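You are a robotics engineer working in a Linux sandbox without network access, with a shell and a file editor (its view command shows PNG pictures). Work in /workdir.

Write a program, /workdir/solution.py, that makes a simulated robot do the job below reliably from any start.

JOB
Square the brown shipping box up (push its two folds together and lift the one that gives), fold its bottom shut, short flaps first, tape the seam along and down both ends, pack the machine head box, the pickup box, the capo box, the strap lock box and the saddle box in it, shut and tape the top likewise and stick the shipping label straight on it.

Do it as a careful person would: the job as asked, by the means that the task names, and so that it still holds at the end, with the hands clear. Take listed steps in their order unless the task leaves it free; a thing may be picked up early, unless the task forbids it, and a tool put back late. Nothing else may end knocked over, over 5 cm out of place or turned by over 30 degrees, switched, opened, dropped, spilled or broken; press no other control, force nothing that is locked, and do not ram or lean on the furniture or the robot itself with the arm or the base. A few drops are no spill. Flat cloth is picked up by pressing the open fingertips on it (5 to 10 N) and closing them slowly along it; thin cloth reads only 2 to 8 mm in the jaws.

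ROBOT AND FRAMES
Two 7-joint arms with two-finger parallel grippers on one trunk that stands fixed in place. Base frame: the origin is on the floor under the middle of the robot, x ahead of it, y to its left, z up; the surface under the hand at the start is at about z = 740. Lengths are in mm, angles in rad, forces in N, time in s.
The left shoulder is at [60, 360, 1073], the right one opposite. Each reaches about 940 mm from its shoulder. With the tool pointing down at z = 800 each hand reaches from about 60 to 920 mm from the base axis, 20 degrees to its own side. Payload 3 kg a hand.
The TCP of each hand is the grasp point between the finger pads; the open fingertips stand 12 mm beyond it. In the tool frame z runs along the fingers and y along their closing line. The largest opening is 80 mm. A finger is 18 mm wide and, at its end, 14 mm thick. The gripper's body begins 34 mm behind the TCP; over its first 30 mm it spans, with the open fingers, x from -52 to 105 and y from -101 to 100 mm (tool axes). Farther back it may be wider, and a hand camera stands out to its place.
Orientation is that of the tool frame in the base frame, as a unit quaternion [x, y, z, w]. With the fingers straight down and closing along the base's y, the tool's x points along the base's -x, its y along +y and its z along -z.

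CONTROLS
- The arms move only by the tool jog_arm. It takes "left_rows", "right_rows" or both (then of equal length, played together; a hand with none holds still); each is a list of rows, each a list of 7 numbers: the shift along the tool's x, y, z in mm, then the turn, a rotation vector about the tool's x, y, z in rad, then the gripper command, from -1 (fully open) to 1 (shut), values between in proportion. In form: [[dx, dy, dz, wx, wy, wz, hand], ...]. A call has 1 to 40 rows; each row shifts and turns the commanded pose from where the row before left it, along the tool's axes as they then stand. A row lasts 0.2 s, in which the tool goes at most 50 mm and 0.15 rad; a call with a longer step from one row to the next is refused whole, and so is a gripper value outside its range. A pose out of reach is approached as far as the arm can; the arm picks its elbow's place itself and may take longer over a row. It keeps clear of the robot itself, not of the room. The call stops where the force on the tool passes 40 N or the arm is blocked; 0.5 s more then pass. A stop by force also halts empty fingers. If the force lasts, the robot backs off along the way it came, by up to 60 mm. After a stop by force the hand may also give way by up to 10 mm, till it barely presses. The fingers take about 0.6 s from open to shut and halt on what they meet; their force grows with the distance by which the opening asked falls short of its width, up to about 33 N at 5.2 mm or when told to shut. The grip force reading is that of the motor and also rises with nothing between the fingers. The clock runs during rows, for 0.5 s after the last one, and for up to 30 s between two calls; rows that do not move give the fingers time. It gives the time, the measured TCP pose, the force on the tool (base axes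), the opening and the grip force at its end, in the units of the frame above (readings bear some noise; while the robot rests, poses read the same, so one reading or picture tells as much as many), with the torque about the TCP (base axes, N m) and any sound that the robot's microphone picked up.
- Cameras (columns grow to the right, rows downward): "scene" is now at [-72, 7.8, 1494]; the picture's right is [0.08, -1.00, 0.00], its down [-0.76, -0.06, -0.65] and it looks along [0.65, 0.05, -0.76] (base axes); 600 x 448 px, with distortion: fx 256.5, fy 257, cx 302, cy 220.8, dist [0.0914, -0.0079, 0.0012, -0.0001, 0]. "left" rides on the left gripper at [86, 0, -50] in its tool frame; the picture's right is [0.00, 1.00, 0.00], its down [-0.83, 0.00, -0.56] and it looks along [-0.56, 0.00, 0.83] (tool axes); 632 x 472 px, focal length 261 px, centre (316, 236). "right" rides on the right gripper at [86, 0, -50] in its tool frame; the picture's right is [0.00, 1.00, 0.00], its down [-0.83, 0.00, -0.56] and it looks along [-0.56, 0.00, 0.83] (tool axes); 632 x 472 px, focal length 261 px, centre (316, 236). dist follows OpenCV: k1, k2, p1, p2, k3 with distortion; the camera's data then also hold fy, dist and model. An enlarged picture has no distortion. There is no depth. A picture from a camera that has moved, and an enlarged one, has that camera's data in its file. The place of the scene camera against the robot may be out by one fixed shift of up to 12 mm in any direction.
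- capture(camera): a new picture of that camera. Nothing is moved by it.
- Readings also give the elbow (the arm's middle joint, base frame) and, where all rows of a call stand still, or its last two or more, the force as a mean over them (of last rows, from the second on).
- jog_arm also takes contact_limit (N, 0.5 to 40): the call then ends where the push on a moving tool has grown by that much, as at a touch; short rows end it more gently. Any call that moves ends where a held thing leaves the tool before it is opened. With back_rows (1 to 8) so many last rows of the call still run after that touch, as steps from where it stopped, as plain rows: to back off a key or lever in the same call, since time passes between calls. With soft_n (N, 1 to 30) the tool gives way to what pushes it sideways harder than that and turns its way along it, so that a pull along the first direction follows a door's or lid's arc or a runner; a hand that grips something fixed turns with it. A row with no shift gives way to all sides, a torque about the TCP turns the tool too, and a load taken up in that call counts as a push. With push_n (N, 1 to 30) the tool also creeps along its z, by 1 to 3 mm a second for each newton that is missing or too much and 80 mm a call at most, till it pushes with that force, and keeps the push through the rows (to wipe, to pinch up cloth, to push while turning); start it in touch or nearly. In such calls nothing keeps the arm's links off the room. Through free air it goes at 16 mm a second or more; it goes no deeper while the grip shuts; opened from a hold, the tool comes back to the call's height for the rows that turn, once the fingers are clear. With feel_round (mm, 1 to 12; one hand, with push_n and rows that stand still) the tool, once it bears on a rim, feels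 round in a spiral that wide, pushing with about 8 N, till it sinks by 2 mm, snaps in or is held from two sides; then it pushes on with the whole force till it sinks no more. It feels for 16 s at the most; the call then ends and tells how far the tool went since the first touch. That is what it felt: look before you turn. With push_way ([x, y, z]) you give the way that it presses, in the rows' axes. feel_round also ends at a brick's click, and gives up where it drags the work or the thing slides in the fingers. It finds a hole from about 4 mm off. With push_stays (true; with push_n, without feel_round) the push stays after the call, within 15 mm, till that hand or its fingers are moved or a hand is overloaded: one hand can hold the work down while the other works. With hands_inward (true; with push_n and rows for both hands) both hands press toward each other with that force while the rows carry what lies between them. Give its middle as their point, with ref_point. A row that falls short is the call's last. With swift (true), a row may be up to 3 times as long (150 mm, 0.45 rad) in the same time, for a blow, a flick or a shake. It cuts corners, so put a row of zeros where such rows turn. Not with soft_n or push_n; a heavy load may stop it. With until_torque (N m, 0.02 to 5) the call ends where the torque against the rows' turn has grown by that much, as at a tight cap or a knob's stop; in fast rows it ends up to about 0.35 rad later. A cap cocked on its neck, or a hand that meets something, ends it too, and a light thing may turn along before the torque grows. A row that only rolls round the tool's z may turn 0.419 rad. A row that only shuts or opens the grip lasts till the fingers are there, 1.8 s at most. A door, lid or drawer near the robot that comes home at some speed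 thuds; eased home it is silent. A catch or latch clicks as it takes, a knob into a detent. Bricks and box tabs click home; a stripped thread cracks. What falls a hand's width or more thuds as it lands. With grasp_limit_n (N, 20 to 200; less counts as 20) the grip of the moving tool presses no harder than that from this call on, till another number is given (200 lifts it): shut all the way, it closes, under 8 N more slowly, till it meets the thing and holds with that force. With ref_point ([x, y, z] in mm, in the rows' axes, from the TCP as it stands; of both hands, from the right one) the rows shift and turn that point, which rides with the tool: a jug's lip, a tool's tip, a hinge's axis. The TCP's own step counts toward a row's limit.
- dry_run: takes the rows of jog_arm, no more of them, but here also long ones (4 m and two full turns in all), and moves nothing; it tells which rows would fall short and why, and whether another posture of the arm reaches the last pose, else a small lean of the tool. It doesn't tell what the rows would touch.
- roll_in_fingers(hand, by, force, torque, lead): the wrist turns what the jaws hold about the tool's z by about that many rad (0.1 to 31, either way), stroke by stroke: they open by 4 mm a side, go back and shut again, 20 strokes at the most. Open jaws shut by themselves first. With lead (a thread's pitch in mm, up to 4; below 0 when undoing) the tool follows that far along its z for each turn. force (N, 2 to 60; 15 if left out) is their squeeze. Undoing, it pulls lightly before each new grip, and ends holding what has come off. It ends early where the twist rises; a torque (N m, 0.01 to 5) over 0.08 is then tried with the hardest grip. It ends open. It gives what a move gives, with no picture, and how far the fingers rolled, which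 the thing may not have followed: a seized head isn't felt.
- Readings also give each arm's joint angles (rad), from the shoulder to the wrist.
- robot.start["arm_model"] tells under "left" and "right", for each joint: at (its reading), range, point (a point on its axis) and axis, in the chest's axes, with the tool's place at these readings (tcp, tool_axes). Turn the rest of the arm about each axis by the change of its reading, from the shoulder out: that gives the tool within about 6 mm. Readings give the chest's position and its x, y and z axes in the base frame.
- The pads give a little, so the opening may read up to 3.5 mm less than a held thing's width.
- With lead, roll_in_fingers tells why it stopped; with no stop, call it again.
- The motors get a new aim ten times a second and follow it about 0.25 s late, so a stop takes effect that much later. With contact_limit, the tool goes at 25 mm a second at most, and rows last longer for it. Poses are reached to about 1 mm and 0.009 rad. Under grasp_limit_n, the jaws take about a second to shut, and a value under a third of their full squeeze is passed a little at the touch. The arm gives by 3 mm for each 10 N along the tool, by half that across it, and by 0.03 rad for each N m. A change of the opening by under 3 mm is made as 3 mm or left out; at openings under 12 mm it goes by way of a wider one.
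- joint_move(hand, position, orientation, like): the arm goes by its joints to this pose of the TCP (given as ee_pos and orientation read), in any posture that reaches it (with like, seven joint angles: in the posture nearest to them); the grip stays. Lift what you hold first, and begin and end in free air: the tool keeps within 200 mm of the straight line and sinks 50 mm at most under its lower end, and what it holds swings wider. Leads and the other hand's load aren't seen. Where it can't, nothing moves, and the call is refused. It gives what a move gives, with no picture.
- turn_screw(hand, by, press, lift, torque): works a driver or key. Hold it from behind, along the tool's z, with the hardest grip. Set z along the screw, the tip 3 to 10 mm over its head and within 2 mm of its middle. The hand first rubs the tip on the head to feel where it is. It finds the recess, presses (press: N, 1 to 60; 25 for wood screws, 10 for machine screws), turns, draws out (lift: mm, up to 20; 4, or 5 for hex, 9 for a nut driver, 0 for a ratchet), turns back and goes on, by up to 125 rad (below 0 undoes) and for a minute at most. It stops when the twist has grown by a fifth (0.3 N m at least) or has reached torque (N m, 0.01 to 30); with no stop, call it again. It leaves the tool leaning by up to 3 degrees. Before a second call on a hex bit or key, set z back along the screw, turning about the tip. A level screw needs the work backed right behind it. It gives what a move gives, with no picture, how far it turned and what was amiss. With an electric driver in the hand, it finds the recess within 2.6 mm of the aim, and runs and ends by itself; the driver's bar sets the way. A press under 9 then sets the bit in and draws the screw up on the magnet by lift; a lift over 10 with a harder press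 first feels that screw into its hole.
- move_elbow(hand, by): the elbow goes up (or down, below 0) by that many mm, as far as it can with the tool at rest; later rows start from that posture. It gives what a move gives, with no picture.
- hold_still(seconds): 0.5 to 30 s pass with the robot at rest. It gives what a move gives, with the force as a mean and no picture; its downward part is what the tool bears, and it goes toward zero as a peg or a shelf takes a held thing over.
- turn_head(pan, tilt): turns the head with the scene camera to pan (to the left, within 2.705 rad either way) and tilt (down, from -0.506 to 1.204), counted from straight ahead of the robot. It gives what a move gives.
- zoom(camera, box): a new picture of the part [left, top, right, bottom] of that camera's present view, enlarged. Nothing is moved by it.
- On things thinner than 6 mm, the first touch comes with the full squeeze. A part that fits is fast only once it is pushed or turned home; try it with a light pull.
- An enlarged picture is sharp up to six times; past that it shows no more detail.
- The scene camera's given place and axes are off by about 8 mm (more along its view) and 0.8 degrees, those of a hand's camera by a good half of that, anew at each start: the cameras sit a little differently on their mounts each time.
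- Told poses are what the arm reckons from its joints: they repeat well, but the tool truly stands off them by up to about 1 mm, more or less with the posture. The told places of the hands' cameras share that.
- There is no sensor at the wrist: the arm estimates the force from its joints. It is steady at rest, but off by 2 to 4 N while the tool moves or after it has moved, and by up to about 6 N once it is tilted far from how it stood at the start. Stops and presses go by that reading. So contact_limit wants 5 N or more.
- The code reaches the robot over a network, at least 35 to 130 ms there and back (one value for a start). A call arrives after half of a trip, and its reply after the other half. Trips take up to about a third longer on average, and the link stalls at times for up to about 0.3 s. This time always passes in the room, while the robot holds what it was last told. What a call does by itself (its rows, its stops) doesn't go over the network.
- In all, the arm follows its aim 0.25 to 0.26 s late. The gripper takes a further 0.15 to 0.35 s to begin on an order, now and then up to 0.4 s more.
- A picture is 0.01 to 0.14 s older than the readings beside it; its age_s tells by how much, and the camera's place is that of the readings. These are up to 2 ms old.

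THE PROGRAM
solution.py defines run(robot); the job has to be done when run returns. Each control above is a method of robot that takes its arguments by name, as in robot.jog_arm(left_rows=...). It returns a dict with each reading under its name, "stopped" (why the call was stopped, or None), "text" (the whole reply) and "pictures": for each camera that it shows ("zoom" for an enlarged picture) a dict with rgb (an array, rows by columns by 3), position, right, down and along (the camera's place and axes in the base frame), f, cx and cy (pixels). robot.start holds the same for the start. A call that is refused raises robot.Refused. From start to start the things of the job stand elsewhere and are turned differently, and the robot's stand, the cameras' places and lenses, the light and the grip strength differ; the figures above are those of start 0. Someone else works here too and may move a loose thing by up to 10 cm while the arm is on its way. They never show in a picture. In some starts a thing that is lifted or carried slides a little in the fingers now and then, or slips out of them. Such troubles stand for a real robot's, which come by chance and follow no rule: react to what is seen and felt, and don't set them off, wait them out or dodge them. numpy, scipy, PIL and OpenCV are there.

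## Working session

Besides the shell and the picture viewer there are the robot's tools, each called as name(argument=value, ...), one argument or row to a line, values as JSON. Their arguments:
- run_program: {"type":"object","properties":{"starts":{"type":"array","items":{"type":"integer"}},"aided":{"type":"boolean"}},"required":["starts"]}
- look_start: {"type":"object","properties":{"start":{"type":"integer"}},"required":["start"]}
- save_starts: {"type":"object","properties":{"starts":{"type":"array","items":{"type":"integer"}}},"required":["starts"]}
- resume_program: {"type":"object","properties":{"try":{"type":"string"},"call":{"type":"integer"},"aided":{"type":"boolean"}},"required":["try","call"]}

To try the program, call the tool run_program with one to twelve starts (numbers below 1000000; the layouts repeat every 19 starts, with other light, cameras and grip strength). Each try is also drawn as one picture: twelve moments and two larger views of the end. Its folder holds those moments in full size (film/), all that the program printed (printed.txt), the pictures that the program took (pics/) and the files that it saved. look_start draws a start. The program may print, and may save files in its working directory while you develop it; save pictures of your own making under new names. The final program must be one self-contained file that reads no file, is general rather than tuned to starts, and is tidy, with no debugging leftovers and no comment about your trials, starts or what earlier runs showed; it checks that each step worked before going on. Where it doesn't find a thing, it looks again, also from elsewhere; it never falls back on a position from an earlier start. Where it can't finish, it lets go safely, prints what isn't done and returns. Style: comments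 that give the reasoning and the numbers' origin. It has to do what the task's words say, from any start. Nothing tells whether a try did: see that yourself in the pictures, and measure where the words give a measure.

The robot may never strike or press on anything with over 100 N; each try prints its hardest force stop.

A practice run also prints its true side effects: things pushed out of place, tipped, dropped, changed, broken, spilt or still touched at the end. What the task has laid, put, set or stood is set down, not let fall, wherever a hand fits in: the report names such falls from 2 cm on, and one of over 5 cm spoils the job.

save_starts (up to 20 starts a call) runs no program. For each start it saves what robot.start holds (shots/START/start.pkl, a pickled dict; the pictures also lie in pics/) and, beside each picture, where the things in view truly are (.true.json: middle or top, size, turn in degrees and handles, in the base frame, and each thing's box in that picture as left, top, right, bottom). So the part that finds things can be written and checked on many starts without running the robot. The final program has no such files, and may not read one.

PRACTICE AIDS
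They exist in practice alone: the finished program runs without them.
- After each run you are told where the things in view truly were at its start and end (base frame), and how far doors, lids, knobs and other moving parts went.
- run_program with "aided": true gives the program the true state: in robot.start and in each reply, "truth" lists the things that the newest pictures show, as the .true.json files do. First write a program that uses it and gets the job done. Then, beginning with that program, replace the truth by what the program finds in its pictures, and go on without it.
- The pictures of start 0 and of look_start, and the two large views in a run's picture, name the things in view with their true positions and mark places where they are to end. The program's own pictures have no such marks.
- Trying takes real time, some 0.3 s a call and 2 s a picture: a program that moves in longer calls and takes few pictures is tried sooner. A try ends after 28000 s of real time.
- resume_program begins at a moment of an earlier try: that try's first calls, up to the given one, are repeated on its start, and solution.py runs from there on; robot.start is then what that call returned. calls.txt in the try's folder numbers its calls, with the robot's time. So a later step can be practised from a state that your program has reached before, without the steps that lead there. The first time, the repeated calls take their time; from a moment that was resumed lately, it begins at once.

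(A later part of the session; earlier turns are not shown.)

```bash
cd /workdir; cat src/b_arm.py; cat dev/truth.py
```

```text
# ---------------------------------------------------------------- the arms' model and posture planning

# The hand in tool axes. The fingertips are 12 beyond the TCP and 18 wide; the body is a bar of
# 38 x 200; a block sits on its -x side, and the camera on a stalk on its +x side.
TIP, FINGER_HALF_WIDTH, FINGER_THICK = 12.0, 9.0, 14.0
HAND_BALLS = ([(0, y, z, 25) for y in (-80, -48, -16, 16, 48, 80) for z in (-57, -86)]
              + [(-36, 0, -56, 22), (-36, 0, -76, 22), (93, 0, -64, 21), (58, 0, -79, 12)])
JOINT_MARGIN = 0.12   # rad; nearer to a limit the controller leaves the least-motion rule
ARM_GAP = 15.0        # what the arms are to keep from the room and from each other


class Arm:
    """Kinematics of one arm for many postures at once, and its shape as a set of balls."""

    def __init__(self, model, chest):
        self.at = np.array(model["at"])
        self.low, self.high = np.array(model["range"]).T
        self.points = np.array(model["point"]) + chest
        self.axes = np.array([unit(a) for a in model["axis"]])
        self.tool = (np.array(model["tcp"]) + chest,
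                     Rotation.from_matrix(np.array(model["tool_axes"]).T).as_matrix())
        self.cross = np.array([np.cross(np.eye(3), a) for a in self.axes])
        shoulder, upper, elbow, wrist = self.points[[0, 2, 3, 4]]
        fore = self.axes[4] * np.sign(self.axes[4] @ (wrist - elbow))
        links = [(0, shoulder - 150 * Z, 75), (0, shoulder - 270 * Z, 90),
                 (1, shoulder + 0.45 * (upper - shoulder), 65), (2, shoulder + 0.8 * (upper - shoulder), 65),
                 (3, wrist - 300 * fore, 65), (4, wrist - 215 * fore, 62), (5, wrist, 51),
                 (5, place(self.tool, [0, 0, -232]), 52), (5, place(self.tool, [0, 0, -185]), 50),
                 (6, place(self.tool, [0, 0, -135]), 47)]
        for side in (-1, 1):   # the joints' drums, and the forearm's bridge, taken on both sides
            links += [(1, shoulder + 70 * side * self.axes[1], 66), (2, elbow + 55 * side * self.axes[3], 60),
                      (4, wrist - 125 * fore + 60 * side * self.axes[5], 48),
                      (4, wrist + 70 * side * self.axes[5], 51), (6, place(self.tool, [0, 68 * side, -130]), 26)]
        self.links = sorted(links, key=lambda ball: ball[0])
        self.opening = 80.0
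        self.load = []   # balls (x, y, z, radius in tool axes) round what the hand holds
        self.served = self.at[None]   # postures that have served for a plan; some are too rare to be drawn twice
        self.shunned = np.zeros((0, 7))   # and those that have not

    def frames(self, Q):
        """Each link's motion from the model's posture, as turns (n, 7, 3, 3) and shifts (n, 7, 3)."""
        angle = (Q - self.at)[..., None, None]
        own = np.eye(3) + np.sin(angle) * self.cross + (1 - np.cos(angle)) * (self.cross @ self.cross)
        own_shift = self.points - np.einsum("njab,jb->nja", own, self.points)
        turns, shifts = own.copy(), own_shift.copy()
        for j in range(1, 7):
            turns[:, j] = turns[:, j - 1] @ own[:, j]
            shifts[:, j] = shifts[:, j - 1] + np.einsum("nab,nb->na", turns[:, j - 1], own_shift[:, j])
        return turns, shifts

    def pose(self, q):
        turns, shifts = self.frames(np.asarray(q)[None])
        return compose((shifts[0, 6], turns[0, 6]), self.tool)

    def step_to(self, Q, pose, damping=1e-5):
        """One least-motion step of the postures Q towards a pose; also how far off they were, and J times its transpose."""
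        turns, shifts = self.frames(Q)
        p, R = turns[:, 6] @ self.tool[0] + shifts[:, 6], turns[:, 6] @ self.tool[1]
        axes = np.einsum("njab,jb->nja", turns, self.axes)
        points = np.einsum("njab,jb->nja", turns, self.points) + shifts
        Jt = np.concatenate([np.cross(axes, p[:, None] - points) / 1000, axes], axis=2)
        error = np.hstack([(pose[0] - p) / 1000, Rotation.from_matrix(pose[1] @ R.transpose(0, 2, 1)).as_rotvec()])
        square = Jt.transpose(0, 2, 1) @ Jt
        dq = (Jt @ np.linalg.solve(square + damping * np.eye(6), error[..., None]))[..., 0]
        dq *= np.minimum(1, 0.5 / (np.abs(dq).max(axis=1, keepdims=True) + 1e-9))
        return Q + dq, np.linalg.norm(error, axis=1), square

    def postures(self, pose, near, rng):
        """A spread of postures that reach a pose: random ones drawn to it, then their neighbours."""
        Q = np.vstack([near, self.served[np.argsort(self.step_to(self.served, pose)[1])[:12]],
                       near + rng.normal(0, 0.5, (30, 7)), rng.uniform(self.low, self.high, (220, 7))])
        for rounds in (35, 12):
            for _ in range(rounds):
                Q, off, _ = self.step_to(np.clip(Q, self.low + JOINT_MARGIN, self.high - JOINT_MARGIN), pose, 1e-3)
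            Q = Q[(off < 2e-3) & np.all(np.abs(Q[:, None] - self.shunned).max(axis=2) > 0.25, axis=1)]
            Q = Q[~np.tril(np.abs(Q[:, None] - Q).max(axis=2) < 0.1, -1).any(axis=1)]
            if rounds == 12 or not len(Q):
                return Q
            Q = np.vstack([Q] + [Q + rng.normal(0, 0.35, Q.shape) for _ in range(4)])

    def follow(self, Q, poses):
        """The postures (n, t, 7) in which the controller would take the tool through the poses.

        Also gives each one's reserve: under 0 it nears a joint's limit, or a singular posture, at which the
        least difference sends the arm another way; at -1 it meets them.
        """
        track, reserve = [], np.full(len(Q), 9.0)
        for pose in poses:
            before = Q
            for _ in range(3):
                Q, off, square = self.step_to(Q, pose)
            ease = np.sqrt(np.abs(np.linalg.eigvalsh(square)[:, 0]))   # the tool's least speed for 1 rad/s of the joints
            margin = np.minimum(Q - self.low, self.high - Q).min(axis=1)
            reserve = np.minimum.reduce([reserve, margin / JOINT_MARGIN - 1, (2e-3 - off) * 2e3,
                                         (0.42 - np.abs(Q - before).max(axis=1)) * 8, (Q[:, 3] - 0.6) * 4,
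                                         ease / 0.05 - 1])
            track.append(Q)
        return np.stack(track, axis=1), reserve

    def balls(self, Q, loaded=True):
        """Centres (n, k, 3), radii and link numbers of the balls; 7 is the hand, 8 its fingers and load."""
        fingers = [(0, side * (self.opening / 2 + out), z, radius)
                   for side in (-1, 1) for out, z, radius in ((7, 2, 11), (12, -20, 14))]
        rows = (self.links + [(7, place(self.tool, b[:3]), b[3]) for b in HAND_BALLS]
                + [(8, place(self.tool, b[:3]), b[3]) for b in fingers + self.load * loaded])
        link = np.array([row[0] for row in rows])
        turns, shifts = self.frames(Q)
        own = np.minimum(link, 6)
        centres = np.einsum("nkab,kb->nka", turns[:, own], np.array([row[1] for row in rows])) + shifts[:, own]
        return centres, np.array([row[2] for row in rows], float), link


def ball_gap(a, ra, b, rb):
    """The least gap between two sets of balls, for each of n moments."""
    square = ((a * a).sum(-1)[:, :, None] + (b * b).sum(-1)[:, None] - 2 * a @ b.transpose(0, 2, 1))
    return (np.sqrt(np.maximum(square, 0)) - ra[:, None] - rb).min(axis=(1, 2))


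CORNERS = np.array([(i, j, k) for i in (-1, 1) for j in (-1, 1) for k in (-1, 1)], float)


class Solid:
    """A part of a thing: a block, or with round=True a cylinder about its z. Sizes are halves.

    A vague part helps to find the thing by its colour, but its outline is not measured.
    """

    def __init__(self, centre, half, colour=None, turn=np.eye(3), round=False, vague=False):
        self.pose, self.half = (np.asarray(centre, float), turn), np.asarray(half, float)
        self.colour, self.round, self.vague = colour, round, vague or not colour
        self.corners = place(self.pose, CORNERS * self.half)

    def gaps(self, points):
        out = np.abs(local(self.pose, points))
        if self.round:
            out = np.stack([np.hypot(out[..., 0], out[..., 1]), out[..., 2]], axis=-1) - self.half[1:]
        else:
            out = out - self.half
        return np.linalg.norm(np.maximum(out, 0), axis=-1) + np.minimum(out.max(-1), 0)

    def hits(self, eye, rays):
        """How far along rays from the eye it is met; infinite where it is missed."""
        eye, rays = local(self.pose, eye), rays @ self.pose[1] + 1e-12
        faces = np.stack([-self.half - eye, self.half - eye])[:, None] / rays
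        near, far = faces.min(axis=0).max(axis=1), faces.max(axis=0).min(axis=1)
        if self.round:
            square = (rays[:, :2] ** 2).sum(axis=1)
            middle = -rays[:, :2] @ eye[:2] / square
            chord = np.sqrt(np.maximum(middle ** 2 + (self.half[0] ** 2 - eye[:2] @ eye[:2]) / square, 0))
            near, far = np.maximum(near, middle - chord), np.minimum(far, middle + chord)
        return np.where((near < far) & (near > 0), near, np.inf)

    def edges(self, spacing):
        """Points along its edges in its own frame, and the edges' directions there."""
        if self.round:
            angles = steps(0, 360, math.degrees(spacing / self.half[0]))[1:]
            rows = [(np.array([cos(a), sin(a), end]) * self.half, (-sin(a), cos(a), 0))
                    for a in angles for end in (-1, 1)]
        else:
            counts = np.round(2 * self.half / spacing).astype(int)
            rows = [(np.insert(corner, axis, (2 * i + 1) / n - 1) * self.half, np.eye(3)[axis])
                    for axis, n in enumerate(counts) for i in range(n) for corner in CORNERS[:4, 1:]]
        return np.array(rows).reshape(-1, 2, 3).transpose(1, 0, 2)


def corners(pose, solids):
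    return place(pose, np.vstack([solid.corners for solid in solids]))


# The head and its mast as a hand's camera sees them, with the 25 mm that the robot itself keeps from them.
HEAD = [Solid((-176, 0, 1130), (45, 45, 390), round=True), Solid((-120, 0, 1505), (75, 110, 45))]


class Room:
    """What the arms must keep clear of: the robot's head, the bench's top, the wall at the left, and the things."""

    def __init__(self):
        self.wall = (np.array([0.0, 520.0, 0.0]), -Y)   # a point and the normal; cautious until it is seen
        self.front = (np.array([450.0, 0.0, 0.0]), X)   # the bench's near edge, likewise
        self.things = {}                               # name: (pose, solids)

    def bound(self, mat, half):
        self.wall = (place(mat, (half[1] + 8) * Y), -mat[1][:, 1])
        self.front = (place(mat, -(half[0] + 15) * X), mat[1][:, 0])

    def gaps(self, centres, radii, skip=()):
        """How far balls are from all that; beyond 100 it does not matter."""
        gap, behind = (centres - self.wall[0]) @ self.wall[1], centres[..., 0] < 100
        gap[behind] = np.minimum.reduce([gap[behind]] + [solid.gaps(centres[behind]) for solid in HEAD])
        if "bench" not in skip:
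            gap = np.minimum(gap, centres[..., 2] - TABLE)
        for name, (pose, solids) in self.things.items():
            if name not in skip:
                points, hull = local(pose, centres), corners(ORIGIN, solids)
                near = np.all((points > hull.min(axis=0) - 100) & (points < hull.max(axis=0) + 100), axis=-1)
                if near.any():
                    gap[near] = np.minimum.reduce([gap[near]] + [solid.gaps(points[near]) for solid in solids])
        return gap - radii

    def inside(self, point):
        """How far a point is from the bench's near edge."""
        return (point - self.front[0]) @ self.front[1]

    def space(self, pose, half, skip=()):
        """How far a footprint of that half length and width would be from the things."""
        points = place(pose, [(x, y, 20) for x in steps(-half[0], half[0], 25) for y in steps(-half[1], half[1], 25)])
        return self.gaps(points, 0, [BENCH, *skip]).min()

    @contextmanager
    def supposing(self, changes):
        """For trying plans out: the room with things {name: (pose, solids)} put elsewhere, or with None away."""
        actual = dict(self.things)
        self.things.update(changes)
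        for name in [name for name, thing in changes.items() if thing is None]:
            del self.things[name]
        try:
            yield
        finally:
            self.things.clear()
            self.things.update(actual)


class Planner:
    """Picks postures for tool paths, and finds free ways from one posture to another."""

    def __init__(self, start, room):
        chest = np.array(start["chest position"])
        self.arms = {hand: Arm(start["arm_model"][hand], chest) for hand in HANDS}
        self.room = room
        self.rng = np.random.default_rng(0)

    def clearance(self, hand, Q, touch=None):
        """How far the postures Q keep from the room and from the arm's own base and upper arm.

        With touch (names of things) the hand is at work on them, along a path that the step
        itself lays out: the hand is not held off those things, nor the fingers off the bench.
        """
        centres, radii, link = self.arms[hand].balls(Q)

        def from_room(links, skip=()):
            mine = np.isin(link, links)
            return self.room.gaps(centres[:, mine], radii[mine], skip).min(axis=1)

        def from_own(links, others):
            mine, theirs = np.isin(link, links), np.isin(link, others)
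            return ball_gap(centres[:, mine], radii[mine], centres[:, theirs], radii[theirs])

        gaps = [from_own([5, 6, 7, 8], [0, 1]), from_own([7, 8], [2, 3])]
        if touch is None:
            return np.minimum.reduce(gaps + [from_room(range(2, 9))])
        # At work the places of hand and wrist are known exactly, and the hand's balls are generous by a few mm.
        near = np.minimum.reduce([from_room([4, 5, 6]) - 5, from_room([7], touch), from_room([8], [*touch, "bench"])])
        return np.minimum.reduce(gaps + [from_room([2, 3]), from_room([4, 5, 6], touch), ARM_GAP + 2 * near])

    def shape(self, hand, Q, at_work=False):
        """An arm's balls as (centres, radii); at work the hands may come nearer to each other, as to the room."""
        centres, radii, link = self.arms[hand].balls(Q)
        return centres, radii - at_work * ARM_GAP / 2 * (link >= 7)

    def mutual(self, left, right):
        return ball_gap(*self.shape("left", left), *self.shape("right", right))

    def guard(self, hand, now, poses):
        """Refuses a move that would take the arm's links into the wall, the bench or the head.

        At a joint's limit the controller swings the elbow in a way that cannot be foreseen.
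        """
        arm = self.arms[hand]
        track = np.vstack([now, arm.follow(now[None], poses)[0][0]])
        margins = np.minimum(track - arm.low, arm.high - track).min(axis=1)
        if margins.min() < min(0.02, margins[0] - 0.01):
            raise Failed(f"the {hand} arm would meet a joint's limit")
        centres, radii, link = arm.balls(track)
        links = (link >= 2) & (link < 7)
< truncated lines 276-309 >
        for worth_r, spare_r, right, (centres, radii) in rights:
            partners = []
            for span, choices in zip(spans, lefts):
                partners.append((-99, -9, None))
                for worth_l, spare_l, left, shape in choices:
                    if min(worth_l, worth_r) > max(best[0], partners[-1][0]):
                        spare = min(spare_l, spare_r, ball_gap(*shape, centres[span], radii).min() / ARM_GAP - 1)
                        worth = spare + min(worth_l - spare_l, worth_r - spare_r)
                        if spare > -0.5 and worth > partners[-1][0]:
                            partners[-1] = (worth, spare, left[0])
            worth, spare = (min(partner[k] for partner in partners) for k in (0, 1))
            if worth > best[0]:
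                best = (worth, spare, {"left": [partner[2] for partner in partners], "right": [right[0]]})
        if best[2] is None:
            return -9, None
        for hand in dense:
            self.arms[hand].served = np.vstack([self.arms[hand].served, *best[2][hand]])
        return best[1], {hand: postures[0] for hand, postures in best[2].items()}

    def way(self, hand, now, goal, direct=True):
        """Joint waypoints from the present posture to the goal, clear of everything, or None."""
        arm, other = self.arms[hand], now["left" if hand == "right" else "right"]

        def gaps(Q):
            pair = (Q, other[None]) if hand == "left" else (other[None], Q)
            return np.minimum(self.clearance(hand, Q), self.mutual(*pair))

        ends = np.array([now[hand], goal])
        end_gaps = gaps(ends) - 3

        def free(a, b):
            # Near its ends the way may be as tight as they are; elsewhere it keeps a wide berth.
            Q = np.linspace(a, b, 2 + int(np.abs(b - a).sum() / 0.06))
            need = (end_gaps + 40 * np.abs(Q[:, None] - ends).max(axis=2)).min(axis=1)
            return bool(np.all(gaps(Q) >= np.minimum(need, 2 * ARM_GAP)))

        if direct and free(*ends):
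            return [goal]
        trees = [([ends[0]], [-1]), ([ends[1]], [-1])]
        for k in range(2500):   # two trees of free postures grow until they see each other
            (nodes, parents), (far_nodes, far_parents) = trees[k % 2], trees[1 - k % 2]
            aim = ends[0] + (ends[1] - ends[0]) * self.rng.random() + self.rng.normal(0, 0.4 + k / 1500, 7)
            aim = np.clip(aim, arm.low + JOINT_MARGIN, arm.high - JOINT_MARGIN)
            i = int(np.argmin(np.linalg.norm(np.array(nodes) - aim, axis=1)))
            new = nodes[i] + (aim - nodes[i]) * min(1, self.rng.choice([0.2, 0.8]) / np.linalg.norm(aim - nodes[i]))
            if not free(nodes[i], new):
                continue
            nodes.append(new)
            parents.append(i)
            j = int(np.argmin(np.linalg.norm(np.array(far_nodes) - new, axis=1)))
            if free(new, far_nodes[j]):
                halves = [self.branch(nodes, parents, len(nodes) - 1), self.branch(far_nodes, far_parents, j)]
                chain = halves[k % 2][::-1] + halves[1 - k % 2]
                short, i = [], 0
                while i < len(chain) - 1:
                    i = next(j for j in range(len(chain) - 1 - (i == 0), i, -1)
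                             if j == i + 1 or free(chain[i], chain[j]))
                    short.append(chain[i])
                return short
        return None

    @staticmethod
    def branch(nodes, parents, i):
        chain = []
        while i >= 0:
            chain.append(nodes[i])
            i = parents[i]
        return chain


# ---- development: aided harness
import copy, sys, re
FROM = None      # (run folder, step) to resume from
UNTIL = 99; SKIP = ()
SAVE = True
TRUTH = {}
def tline():
    out = []
    for n, t in TRUTH.items():
        if n == 'brown shipping box': out.append('BOX %s y%s t%s' % (t['centre'], t['yaw'], t['tilt']))
        elif n.startswith('brown shipping box ') and 'now' in t and 'back wall' not in n and abs(t['now']) > 1.5: out.append(''.join(w[0] for w in n.split()[3:]) + ':%g' % t['now'])
    return ' '.join(sorted(out))
REPLAY = None    # (run, call): feed that run's replies up to the call
def run_dir(run): return glob.glob('/workdir/runs/%03d_start%s' % (run if isinstance(run, tuple) else (run, '*')))[0]
def packed(r):
    if isinstance(r, str): return r
    return dict(r, pictures={c: dict(p, rgb=cv2.imencode('.png', np.ascontiguousarray(p['rgb']))[1].tobytes()) for c, p in r.get('pictures', {}).items()})
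def unpack(r):
    if isinstance(r, str): return r
    return dict(r, pictures={c: dict(p, rgb=cv2.imdecode(np.frombuffer(p['rgb'], np.uint8), 1)) for c, p in r.get('pictures', {}).items()})
def read_log(run):
    out = {}
    with open(run_dir(run) + '/log.pkl', 'rb') as f:
        while True:
            try: n, name, r, *_ = pickle.load(f)
            except EOFError: return out
            out[n] = (name, r)
class Spy:
    def __init__(s, robot, n=0): s.robot = robot; s.start = robot.start; s.Refused = robot.Refused; s.n = n; s.last = robot.start; s.log = open('log.pkl', 'wb'); s.old = {n: x for n, x in read_log(REPLAY[0]).items() if n <= REPLAY[1]} if REPLAY else {}
    def __getattr__(s, name):
        f = getattr(s.robot, name)
        def call(**kw):
            if s.n + 1 in s.old:
                was, r = s.old[s.n + 1]; assert was == name, ('replay differs', s.n + 1, was, name); r = unpack(r)
            else:
                try: r = f(**kw)
                except s.Refused as e: r = str(e)
            s.n += 1; pickle.dump((s.n, name, packed(r), kw), s.log); s.log.flush()
            if isinstance(r, str): print('   REFUSED', name, r[:200]); raise s.Refused(r)
            for t in r.get('truth', []): TRUTH[t['name']] = t
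            if 'left_joint angles' in r:
                s.last = r
                extra = [l for l in r['text'].split('\n') if l and not (l.split(':')[0] in r and l.startswith(('left', 'right', 'clock', 'chest', 'head', 'stops so far', 'hardest press')))]
                if extra: print('   NOTE #%d' % s.n, name, [e[:200] for e in extra])
                if name == 'joint_move':
                    d = np.abs(np.array(r[kw['hand'] + '_joint angles']) - kw['like']).max()
                    if d > 0.1: print('   posture off by %.2f' % d)
            return r
        return call
def plain(x):
    if isinstance(x, Solid): return {'__solid': dict(x.__dict__)}
    if isinstance(x, Unknown): return {'__unknown': dict(x.__dict__)}
    if isinstance(x, dict): return {k: plain(v) for k, v in x.items()}
    if isinstance(x, (list, tuple)): return type(x)(plain(v) for v in x)
    return x
def rich(x):
    if isinstance(x, dict) and '__unknown' in x: u = Unknown((), ()); u.__dict__.update(x['__unknown']); return u
    if isinstance(x, dict) and '__solid' in x: d = x['__solid']; return Solid(d['pose'][0], d['half'], d['colour'], d['pose'][1], d['round'], d.get('vague', False))
    if isinstance(x, dict): return {k: rich(v) for k, v in x.items()}
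    if isinstance(x, (list, tuple)): return type(x)(rich(v) for v in x)
    return x
def true_carton(pose, shear, lying):
    """(pose, shear) of the carton by the truth, in the frame nearest to the expected one"""
    t = TRUTH.get('brown shipping box'); w = TRUTH.get('brown shipping box left wall', {}).get('now'); b = TRUTH.get('brown shipping box back wall', {}).get('now')
    if w is None and b is not None: w = 180 - b
    if t is None: return None
    if lying: return compose(spot([*t['centre'][:2], TABLE], t['yaw']), spot((-115, 0, 0))), w or shear
    h = heading(pose[1][:, 0]); yaw = h + wrap(t['yaw'] - h, 180); R = rot(Z, yaw)
    s = shear if w is None else min((w, 180 - w), key=lambda a: abs(a - shear) + (0 if a == w else 0.01))
    if w is not None and abs(w - 90) < 15: s = w if (t['centre'][2] > 830) else 180 - w
    c = np.array([*t['centre'][:2], TABLE]); d = R @ (HALF_SHORT * rot(Z, s) @ X + BOARD / 2 * Y)
    return (min((c + d, c - d), key=lambda p: np.linalg.norm(p - pose[0])), R), s
def pack_view(v): return dict(rgb=cv2.imencode('.png', v.raw)[1].tobytes(), pic=v.pic, balls=v.balls, camera=v.camera, error=v.error.values.copy(), mat=v.mat)
_View = View.__init__; SHOWN = []
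def view_init(v, camera, picture, error, mat, balls):
    _View(v, camera, picture, error, mat, balls); v.raw = np.ascontiguousarray(picture['rgb']); v.pic = {k: x for k, x in picture.items() if k != 'rgb'}; v.mat = mat
    SHOWN.append(v)
View.__init__ = view_init
def record(sight, kind, name, **more):
    g = sight.rig
    if SAVE: pickle.dump(plain(dict(kind=kind, name=name, views=[pack_view(v) for v in SHOWN], things=dict(sight.things), truth=dict(TRUTH), call=g.robot.n, **more)), open('look_%04d.pkl' % g.robot.n, 'wb'))
def versus(name, pose, solids, shear=None):
    if name == CARTON:
        got = true_carton(pose, shear or JOB.shear, corners(pose, solids)[:, 2].max() < TABLE + 185 and pose[0][2] < TABLE + 1 and abs(corners(ORIGIN, solids).mean(0)[0]) > 50); new = got and got[0]
    else: new = true_pose(name, TRUTH)
    if new is None: return 'no truth'
    c = corners(ORIGIN, solids).mean(0) * [1, 1, 0]
    return 'ERR %s %.1f' % (local(pose, place(new, c))[:2] - c[:2], wrap(heading(new[1][:, 0]) - heading(pose[1][:, 0]), 180 if name in GOODS else 360))
_look, _held, _survey = Sight.look, Sight.held, Sight.survey
def told_look(s, name, *a, **k):
    before = s.things[name]; TRUTH.clear(); SHOWN.clear(); t0 = time.time(); m = _look(s, name, *a, **k); quiet = sys._getframe(1).f_code.co_name == 'look_round'
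    if quiet and (not m or apart(before[0], m.pose())[0] < 6): return m
    record(s, 'look', name, before=before)
    if not m: print('   look #%d %s UNSEEN %s' % (s.rig.robot.n, name, [v.camera for v in SHOWN])); return m
    print('   look #%d %s %s share %.2f of %.0f moved %s %.1f' % (s.rig.robot.n, name, ''.join(v.camera[0] for v in SHOWN), m.share(), m.shown, local(before[0], m.pose()[0])[:2], wrap(heading(m.pose()[1][:, 0]) - heading(before[0][1][:, 0]))),
          m.values[6:] if len(m.values) > 6 else '', versus(name, m.pose(), m.solids(), m.values[6] if len(m.values) == 7 else None), tline() if name == CARTON else '', '%.0fs' % (time.time() - t0))
    return m
def told_held(s, name, hand, solids, grip):
    TRUTH.clear(); SHOWN.clear(); new = _held(s, name, hand, solids, grip); tool = s.rig.pose(hand); pose = compose(tool, inverse(new))
    record(s, 'held', name, tool=tool, grip=grip, solids=solids); t = TRUTH.get('red tape gun' if name == TAPE_GUN else name); d = compose(grip, inverse(new))
    print('   held #%d' % s.rig.robot.n, name, 'UNSEEN' if new is grip else ('shift %s turn %s' % (d[0], np.degrees(turn_between(np.eye(3), d[1])))), 'ERR %s' % (local(pose, t['centre']) - ([-141.5, 50.5, 0] if name == TAPE_GUN else solids[0].pose[0])) if t else '')
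    return new
def told_survey(s):
    _survey(s); TRUTH.update(layout_things(LAYOUT))
    say('survey', ' '.join('%s %s (%.2f)' % (m.name[:4], '%d %d %.1f' % (*m.pose()[0][:2], heading(m.pose()[1][:, 0])) if m.name in (BENCH, LEAFLET) else versus(m.name, m.pose(), m.solids())[4:], m.share()) for m in s.models)); del s.models
    print({c: e.values for c, e in s.errors.items()})
Sight.look, Sight.held, Sight.survey = told_look, told_held, told_survey
def which_layout(start):
    m = re.search(r'start(\d+)', os.getcwd())
    if m: return int(m.group(1)) % 19
    return min(range(19), key=lambda n: np.linalg.norm(np.array(pickle.load(open('/workdir/shots/%d/start.pkl' % n, 'rb'))['right_ee_pos']) - start['right_ee_pos']))
_move = Rig.move; TRACE = [True]; PEEK = [False]
def peek(g, tag=''):
    TRUTH.clear(); g.robot.capture(camera='scene'); print('      peek #%d' % g.robot.n, tag, tline())
def traced(g, paths, *a, **k):
    try: return _move(g, paths, *a, **k)
    finally:
        if TRACE[0]:
            fr = sys._getframe(1); tag = fr.f_code.co_name
            while fr.f_code.co_name in ('grip', 'take', 'press', 'go', 'feel', 'ready', '<genexpr>'): fr = fr.f_back
            r = g.reply; src = SOURCE[fr.f_lineno - 1].strip().replace('rig.', '')[:34]
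            print('  %4.0f #%d %-34s' % (r['clock'], g.robot.n, src), ' | '.join('%s F%s d%s w%.1f' % (h[0], g.force(h), g.pose(h)[0] - g.aim[h][0], g.opening(h)) for h in HANDS if h in paths or np.linalg.norm(g.force(h)) > 5))
            if PEEK[0] and tag not in ('press', 'grip'): peek(g)
Rig.move = traced
_select = Rig.select
def told(g, plans, *a, **k):
    r = _select(g, plans, *a, **k)
    if sys._getframe(1).f_code.co_name == 'ready': print('   plan', r[1], '%.1f' % r[0])
    return r
Rig.select = told
SOURCE = open('solution.py').read().split('\n') if os.path.exists('solution.py') else []
def state(job):
    g = job.rig
    return plain(dict(n=g.robot.n, things=dict(job.things), wall=g.room.wall, front=g.room.front, aim=g.aim, jaws=g.jaws, load={h: g.planner.arms[h].load for h in HANDS}, layout=LAYOUT,
                      job={k: v for k, v in job.__dict__.items() if k not in ('rig', 'sight', 'things', 'room')}, sight={k: v for k, v in job.sight.__dict__.items() if k not in ('rig', 'things', 'job')},
                      start={k: v for k, v in g.robot.start.items() if k != 'truth'}, reply={k: v for k, v in g.reply.items() if k not in ('pictures', 'truth')}))
def say(*a): sys.__stdout__.write(' '.join(map(str, a)) + '\n'); print(*a)
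def make(robot):
    global LAYOUT, JOB
    sys.stdout = open('trace.txt', 'w', buffering=1)
    spy = Spy(robot); first = 0
    if FROM:
        st = rich(pickle.load(open(run_dir(FROM[0]) + '/step_%02d.pkl' % FROM[1], 'rb'))); first = FROM[1]; LAYOUT = st['layout']
        spy.start = st['start']; spy.n = st['n']
    else: LAYOUT = which_layout(robot.start)
    JOB = job = Job(spy); g = job.rig
    if FROM:
        job.things.update(st['things']); g.room.wall, g.room.front, g.aim, g.jaws, g.reply = st['wall'], st['front'], st['aim'], st['jaws'], st['reply']
        for h in HANDS: g.planner.arms[h].load = st['load'][h]; g.planner.arms[h].opening = g.opening(h)
        job.__dict__.update(st['job']); job.sight.__dict__.update(st['sight'])
        print('resumed at clock', robot.start.get('clock'), 'saved', g.reply['clock'])
    return job, first
def before(job, i): pass
_print = print
def run(robot):
    global print
    job, first = make(robot); t0 = time.time()
    def print(*a):
        _print(*a)
        if isinstance(a[0], str) and a[0].startswith(('Could not', 'The label')): sys.__stdout__.write('#%d %s\n' % (job.rig.robot.n, a[0][:200]))
    for i, step in enumerate(job.steps()):
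        if i < first or i in SKIP: continue
        pickle.dump(state(job), open('step_%02d.pkl' % i, 'wb'))
        if i > UNTIL: break
        print('== step %d at call %d, clock %.0f, real %.0f: %s' % (i, job.rig.robot.n, job.rig.reply['clock'], time.time() - t0, step[0])); before(job, i)
        if not job.do(*step): say('FAILED step', i); break
    peek(job.rig, 'end')
```

```bash
cd /workdir; sed -n 272,312p src/b_arm.py; grep -n "== step 6" -A42 runs/084_start67/trace.txt | cut -c1-200
```

```text
        if margins.min() < min(0.02, margins[0] - 0.01):
            raise Failed(f"the {hand} arm would meet a joint's limit")
        centres, radii, link = arm.balls(track)
        links = (link >= 2) & (link < 7)
        gaps = self.room.gaps(centres[:, links], radii[links], self.room.things).min(axis=1)
        if gaps.min() < min(0, gaps[0] - 2):
            raise Failed(f"the {hand} arm would touch the wall, the bench or the head")

    def tracks(self, hand, poses, now, touch, stay=False):
        """The usable ways to play the poses as (worth, reserve, track), best first; with stay, from now alone."""
        arm = self.arms[hand]
        Q = now[None] if stay else arm.postures(poses[0], now, self.rng)
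        tracks, reserve = arm.follow(Q, poses) if len(Q) else (Q, np.zeros(0))
        tracks, reserve = tracks[reserve > -0.5], reserve[reserve > -0.5]
        if not len(tracks):
            return []
        room = self.clearance(hand, tracks.reshape(-1, 7), touch).reshape(len(tracks), -1).min(axis=1)
        reserve = np.minimum(np.minimum(reserve, room / ARM_GAP - 1), 1.5)
        worth = reserve - 0.08 * np.abs(tracks[:, 0] - now).sum(axis=1)
        return [(worth[i], reserve[i], tracks[i]) for i in np.argsort(-worth) if reserve[i] > -0.5][:40]

    def choose(self, phases, now, touch, stay=()):
        """The postures in which to begin a plan: (reserve, {hand: posture}), or (-9, None)."""
        dense, legs = densify({hand: [p[0]] + p for hand, p in chain(phases).items()}, 30, 0.12)
        firsts = np.cumsum([1] + [len(next(iter(phase.values()))) for phase in phases])
        cuts = [firsts[k] for k, phase in enumerate(phases) if k and isinstance(phase, Afresh)]
        spans = [slice(a, b) for a, b in zip([0, *(np.searchsorted(legs, cuts, "right") - 1)],
                                             [*np.searchsorted(legs, cuts), len(legs)])]

        def options(hand, span):
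            found = [(9, 9, np.tile(now[hand], (span.stop - span.start, 1)))]
            if hand in dense:
                found = self.tracks(hand, dense[hand][span], now[hand], touch, hand in stay and span.start == 0)
            return [(*option, self.shape(hand, option[2], True)) for option in found]

        rights = options("right", slice(0, len(legs)))
        lefts = [options("left", span) for span in spans if rights]
        best = (-99, -9, None)
        for worth_r, spare_r, right, (centres, radii) in rights:
            partners = []
            for span, choices in zip(spans, lefts):
87:== step 6 at call 164, clock 320, real 1313: tape its bottom
88-   plan () 1.5
89-   343 #179 key = self.ready({key: within(befo r F[ 0.9 -0.7 -2.5] d[0.1 0.4 0.3] w50.3
90-   look #182 tape gun slr share 0.85 of 2051 moved [-0. -2.] -0.5  ERR [-0.3 -1.2] 0.7  4s
91-   347 #183 move(chain([over, near]))          r F[ 0.6  2.  -2.4] d[-0.6  0.  -0.5] w50.3
92-   349 #184 move(down, contact_limit=12)       r F[-1.  -0.4  1.9] d[-0.6  0.5  1.3] w50.3
93-   351 #185 if not take({"right": HANDLE_WIDTH r F[1.7 0.2 2.8] d[-0.5  0.2  1. ] w22.0
94-   354 #186 move(lift, step=20)                r F[-0.2  1.5 -8.1] d[-0.5 -0.4  0.3] w22.0
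95-   plan (-40, 40) 0.3
96-   look #192 carton sl share 0.86 of 2028 moved [-0.1  0.9] -0.5  ERR [ 1.6 -2. ] 0.7 BOX [450.0, -16.0, 877.0] y-45.0 t90 bbf:41.5 fbf:41.5 lbf:86.6 lw:89.9 rbf:86.6 rw:89.9 4s
97-   held #195 tape gun shift [ 2.  -0.   4.7] turn [-0. -2.  0.] ERR [-2.2 -0.7  0.3]
98-   372 #196 move(chain([over, down]), step=12, l F[ 0.7  0.4 20.6] d[0.3 0.2 7.4] w79.0 | r F[ 1.6  3.5 -7.9] d[0.1 0.1 0.4] w22.0
99-   374 #197 go(1, 10)                          l F[ 1.4 -0.7 19.5] d[0.2 0.1 7.3] w79.0 | r F[ 1.   3.3 -8.2] d[ 0.2 -0.5  0.4] w22.0
100-   375 #198 feel(-X, 4.5, 6 + WALL_GIVE)       l F[ 0.7  0.  20.2] d[0.2 0.1 7.3] w79.0 | r F[ 2.6  2.2 -8.1] d[-0.2 -0.3  0.1] w22.0
101-   376 #199 feel(-X, 4.5, 6 + WALL_GIVE)       l F[ 0.5  0.  20.3] d[0.2 0.1 7.3] w79.0 | r F[ 1.2  3.2 -7.1] d[-0.2 -0.4  0.3] w22.0
102-   378 #200 feel(-X, 4.5, 6 + WALL_GIVE)       l F[ 0.5 -0.1 20.3] d[0.2 0.1 7.3] w79.0 | r F[ 1.3  2.2 -6. ] d[ 0.2 -0.1  0.8] w22.0
103-   379 #201 feel(-X, 4.5, 6 + WALL_GIVE)       l F[ 0.2  0.4 20.7] d[0.2 0.1 7.3] w79.0 | r F[ 4.4  2.4 -7.6] d[ 0.2 -0.7  0.6] w22.0
104-   380 #202 feel(-X, 4.5, 6 + WALL_GIVE)       l F[ 0.5 -0.3 20.1] d[0.2 0.1 7.3] w79.0 | r F[  4.4   0.5 -11. ] d[ 0.5 -1.5  0.5] w22.0
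105-   382 #203 feel(-X, 4.5, 6 + WALL_GIVE)       l F[ 0.5 -0.1 20.3] d[0.2 0.1 7.3] w79.0 | r F[ 4.3 -1.6 -8.9] d[ 1.3 -2.1  0.1] w22.0
106-   383 #204 feel(-X, 4.5, 6 + WALL_GIVE)       l F[ 0.2  0.1 20.4] d[0.1 0.1 7.3] w79.0 | r F[ 5.9 -0.7 -7. ] d[ 1.5 -2.2  0.8] w22.0
107-   NOTE #205 jog_arm ['heard: rip, rip']
108-   393 #206 laid = {"near end": go(2, 5)}      l F[-0.3  1.  19.6] d[0.2 0.  7.3] w79.1 | r F[ 2.9  2.1 -8.4] d[-0.4 -0.5  0.7] w22.0
109-   394 #207 feel(-Z, 10, 4 + TOP_GIVE)         l F[-0.1  0.9 19.5] d[0.2 0.  7.3] w79.1 | r F[ 1.8  1.  -6.4] d[-0.6 -0.4  0.4] w22.0
110-   396 #208 feel(-Z, 10, 4 + TOP_GIVE)         l F[-0.1  1.  19.6] d[0.2 0.  7.3] w79.1 | r F[ 2.   3.7 -7.7] d[-0.7 -0.6  0.8] w22.0
111-   NOTE #209 jog_arm ['heard: rip']
112-   397 #209 feel(-Z, 10, 4 + TOP_GIVE)         l F[ 0.2  1.  19.3] d[0.2 0.  7.3] w79.1 | r F[ 1.9  2.6 -2. ] d[-0.9 -0.7  1.3] w22.0
113-   398 #210 feel(-Z, 10, 4 + TOP_GIVE)         l F[ 0.7  0.9 19.1] d[0.2 0.  7.3] w79.1 | r F[1.2 1.3 3.8] d[-0.5  0.2  3.1] w22.0
114-   NOTE #211 jog_arm ['heard: rip']
115-   402 #211 go(3, 6)                           l F[ 0.4  1.  19. ] d[0.1 0.  7.3] w79.1 | r F[2.8 1.7 3.6] d[-0.4 -0.6  3.1] w22.0
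116-   403 #212 move({"left": over["left"]}, step= l F[ 1.3 -0.3 -1.2] d[-0.3  0.2  0.2] w79.9
117-   plan None -9.0
118-Could not tape its bottom: no posture of the arms serves for the move.
119-   NOTE #213 jog_arm ['heard: rip']
120-   405 #213 self.move({hand: [shifted(self.aim r F[ 1.5  2.5 -8.6] d[-0.4 -0.7  0.3] w22.0
121-   plan 0 1.5
122-   NOTE #216 joint_move ['heard: snap']
123-   REFUSED joint_move it found no way there; nothing moved
124-   REFUSED joint_move it found no way there; nothing moved
125-   421 #222 move(near, step=25)                r F[-1.1  4.1 -5.3] d[0.5 0.4 0.2] w22.0
126-   423 #223 move(down, step=8)                 r F[-0.3  2.  -4.1] d[-0.3  0.3  0.3] w22.0
127-   425 #224 grip({"right": 50})                r F[-0.3  3.  -0.8] d[-0.1  0.5  0.4] w50.0
128-   426 #225 move(lift)                         r F[ 1.2  2.5 -4.3] d[-0.3  0.8 -0.2] w50.0
129-   plan () 1.5
```

```bash
cd /workdir; cat dev/c.py; sed -n 1,200p dev/fake.py; cat /tmp/smoke.out
```

```text
import sys
sys.argv=['x']; __name__='m'
exec(open('/workdir/dev/fake.py').read())
def setup(n, rim, pose=None):
    robot = Fake(n); job = Job(robot); job.sight.survey()
    for k in GOODS: del job.things[k]
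    job.things[CARTON] = (pose or spot((515, 45, TABLE), -46), standing_carton(rim)); return job
"""offline kinematic check: python3 dev/fake.py layouts [first_step last_step] [-v]"""
import sys, glob, os
os.environ['OMP_NUM_THREADS'] = os.environ['OPENBLAS_NUM_THREADS'] = '1'
for f in sorted(glob.glob('/workdir/src/*.py')) + ['/workdir/dev/world.py']: exec(compile(open(f).read(), f, 'exec'))
class Fake:
    class Refused(Exception): pass
    def __init__(s, n):
        s.start = pickle.load(open('/workdir/shots/%d/start.pkl' % n, 'rb')); s.n = n; s.clock = 0
        s.arms = {h: Arm(s.start['arm_model'][h], np.array(s.start['chest position'])) for h in HANDS}
        s.q = {h: np.array(s.start[h + '_joint angles']) for h in HANDS}; s.w = {h: 80. for h in HANDS}; s.inhand = {h: 0 for h in HANDS}
        s.aim = {h: s.arms[h].pose(s.q[h]) for h in HANDS}; s.start = dict(s.start, **s.reply())
    def reply(s):
        r = {'heard': 'rip snap', 'stopped': None, 'clock': s.clock, 'text': ''}
        for h in HANDS:
            p, R = s.arms[h].pose(s.q[h]); r.update({h + '_ee_pos': p, h + '_orientation': Rotation.from_matrix(R).as_quat(), h + '_contact_force': np.zeros(3), h + '_grip_width': s.w[h], h + '_joint angles': s.q[h]})
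        return r
    def jog_arm(s, **kw):
        t = 0
        for h in HANDS:
            poses = []
            for row in kw.get(h + '_rows', []):
                s.aim[h] = compose(s.aim[h], (np.array(row[:3]), Rotation.from_rotvec(row[3:6]).as_matrix())); poses.append(s.aim[h]); s.w[h] = max((1 - row[6]) * 40, s.inhand[h])
                if s.w[h] > s.inhand[h]: s.inhand[h] = 0
            if poses: s.q[h] = s.arms[h].follow(s.q[h][None], poses)[0][0, -1]; t = max(t, sum(max(0.2, np.linalg.norm(r[:3]) / 25 * ('contact_limit' in kw)) for r in kw[h + '_rows']))
        s.clock += t + 0.6; return s.reply()
    def joint_move(s, hand, position, orientation, like):
        s.clock += 1 + 1.5 * np.abs(s.q[hand] - like).max(); s.aim[hand] = (np.array(position), Rotation.from_quat(orientation).as_matrix())
        s.q[hand] = s.arms[hand].follow(np.array(like)[None], [s.aim[hand]])[0][0, -1]; return s.reply()
    def hold_still(s, seconds): s.clock += seconds; return s.reply()
def _take(g, widths, squeeze=200):
    g.robot.inhand.update(widths); g.grip({h: 0 for h in widths}); return True
def _press(g, hand, way, force, most):
    gone = most - 10; g.move({hand: [shifted(g.aim[hand], gone * way)]}); g.robot.clock += 5; return gone
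Rig.take, Rig.press = _take, _press
def _look(s, name, shape=None, guesses=((),), **kw):
    if shape: s.things[name] = (s.things[name][0], shape(*guesses[0]))
    return Model(name, s.things[name][0], None, guesses[0])
Sight.survey = lambda s: (fill_room(s.rig.room, s.rig.robot.n), s.rig.park()); Sight.look = _look; Sight.held = lambda s, name, hand, solids, grip: grip
LOG = []; _choose = Planner.choose; _select = Rig.select; VERB = '-v' in sys.argv
def choose(P, *a, **k): r = _choose(P, *a, **k); P.spares.append(r[0]); return r
def select(g, plans, jaws, touch=(), stay=(), **kw):
    g.planner.spares = []; sp, key, tracks = _select(g, plans, jaws, touch=touch, stay=stay, **kw)
    if QUIET: return sp, key, tracks
    if tracks is None: LOG.append('NONE')
    elif sp < 0.2 or len(g.planner.spares) > 1: LOG.append('%.1f%s' % (sp, ('#%d' % list(plans).index(key)) * (len(plans) > 1)))
    if sp < 0 and VERB:
        for k in ([key] if tracks is not None else list(plans)[:4]): LOG.append('\n   %s' % (k,)); why(g, plans[k], touch, stay, jaws, lambda x: LOG.append('\n' + x))
        LOG.append('\n')
    return sp, key, tracks
QUIET = []; _wp = Job.work_place; _ra = Job.reserve_at; _res = Job.reserve; _sd = Job.set_down; _pg = Job.drag_gun; TRIED = []
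def reserve(j, *a):
    QUIET.append(0)
    try: return _res(j, *a)
    finally: QUIET.pop()
def reserve_at(j, *a): TRIED.append(0); return _ra(j, *a)
def work_place(j, rim):
    TRIED.clear(); p, r = _wp(j, rim); LOG.append('W(%d,%d,%d)n%d:%.1f' % (*p[0][:2], heading(p[1][:, 0]), len(TRIED), r) if p else 'W-none'); return p, r
def set_down(j): name, hand = j.held[:2]; _sd(j); LOG.append('<%s %s -> %d,%d>' % (name[:4], hand[0], *j.where(name)[0][:2]))
def drag_gun(j, goal): a = j.where(TAPE_GUN); _pg(j, goal); LOG.append('<gun %s %d>' % ((place(goal, [-141.5, 50.5, 0]) - place(a, [-141.5, 50.5, 0]))[:2].round(), heading(goal[1][:, 0]) - heading(a[1][:, 0])))
Job.work_place, Job.reserve_at, Job.reserve, Job.set_down, Job.drag_gun = work_place, reserve_at, reserve, set_down, drag_gun
Planner.choose, Rig.select, Planner.spares = choose, select, []
import signal, collections
PROF = collections.Counter()
def sample(sig, fr):
    names = []
    while fr:
        if fr.f_code.co_filename.endswith(('g_job.py', 'c_rig.py')) and fr.f_code.co_name[0] != '<': names.append(fr.f_code.co_name)
        fr = fr.f_back
    PROF['>'.join(n for n in names[::-1] if n not in ('reserve', 'reserves', 'select'))] += 1
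    if time.time() - t0 > LIMIT: raise Failed('TIMEOUT')
LIMIT = 400
if __name__ == '__main__':
    signal.signal(signal.SIGALRM, sample); signal.setitimer(signal.ITIMER_REAL, 1, 1)
    args = [a for a in sys.argv[1:] if a[0] != '-']
    for a in sys.argv[1:]:
        if a.startswith('-x'): exec(a[2:])
    for n in (range(19) if args[0] == 'all' else eval('[%s]' % args[0])):
        t0 = time.time(); robot = Fake(n); job = Job(robot); out = []
        for i, (what, method, *a) in enumerate(job.steps()):
            if len(args) > 1 and i > int(args[1]): break
            LOG.clear()
            try: method(*a)
            except Failed as e: out.append('[%d %s FAILED %s]' % (i, ' '.join(LOG), e)); break
            if LOG: out.append('[%d %s]' % (i, ' '.join(LOG)))
        print('L%d' % n, ' '.join(out), 'clock %.0f cpu %.0f' % (robot.clock, time.time() - t0), [x for x in PROF.most_common(3) if x[1] > 15] or '', flush=True); PROF.clear()
```

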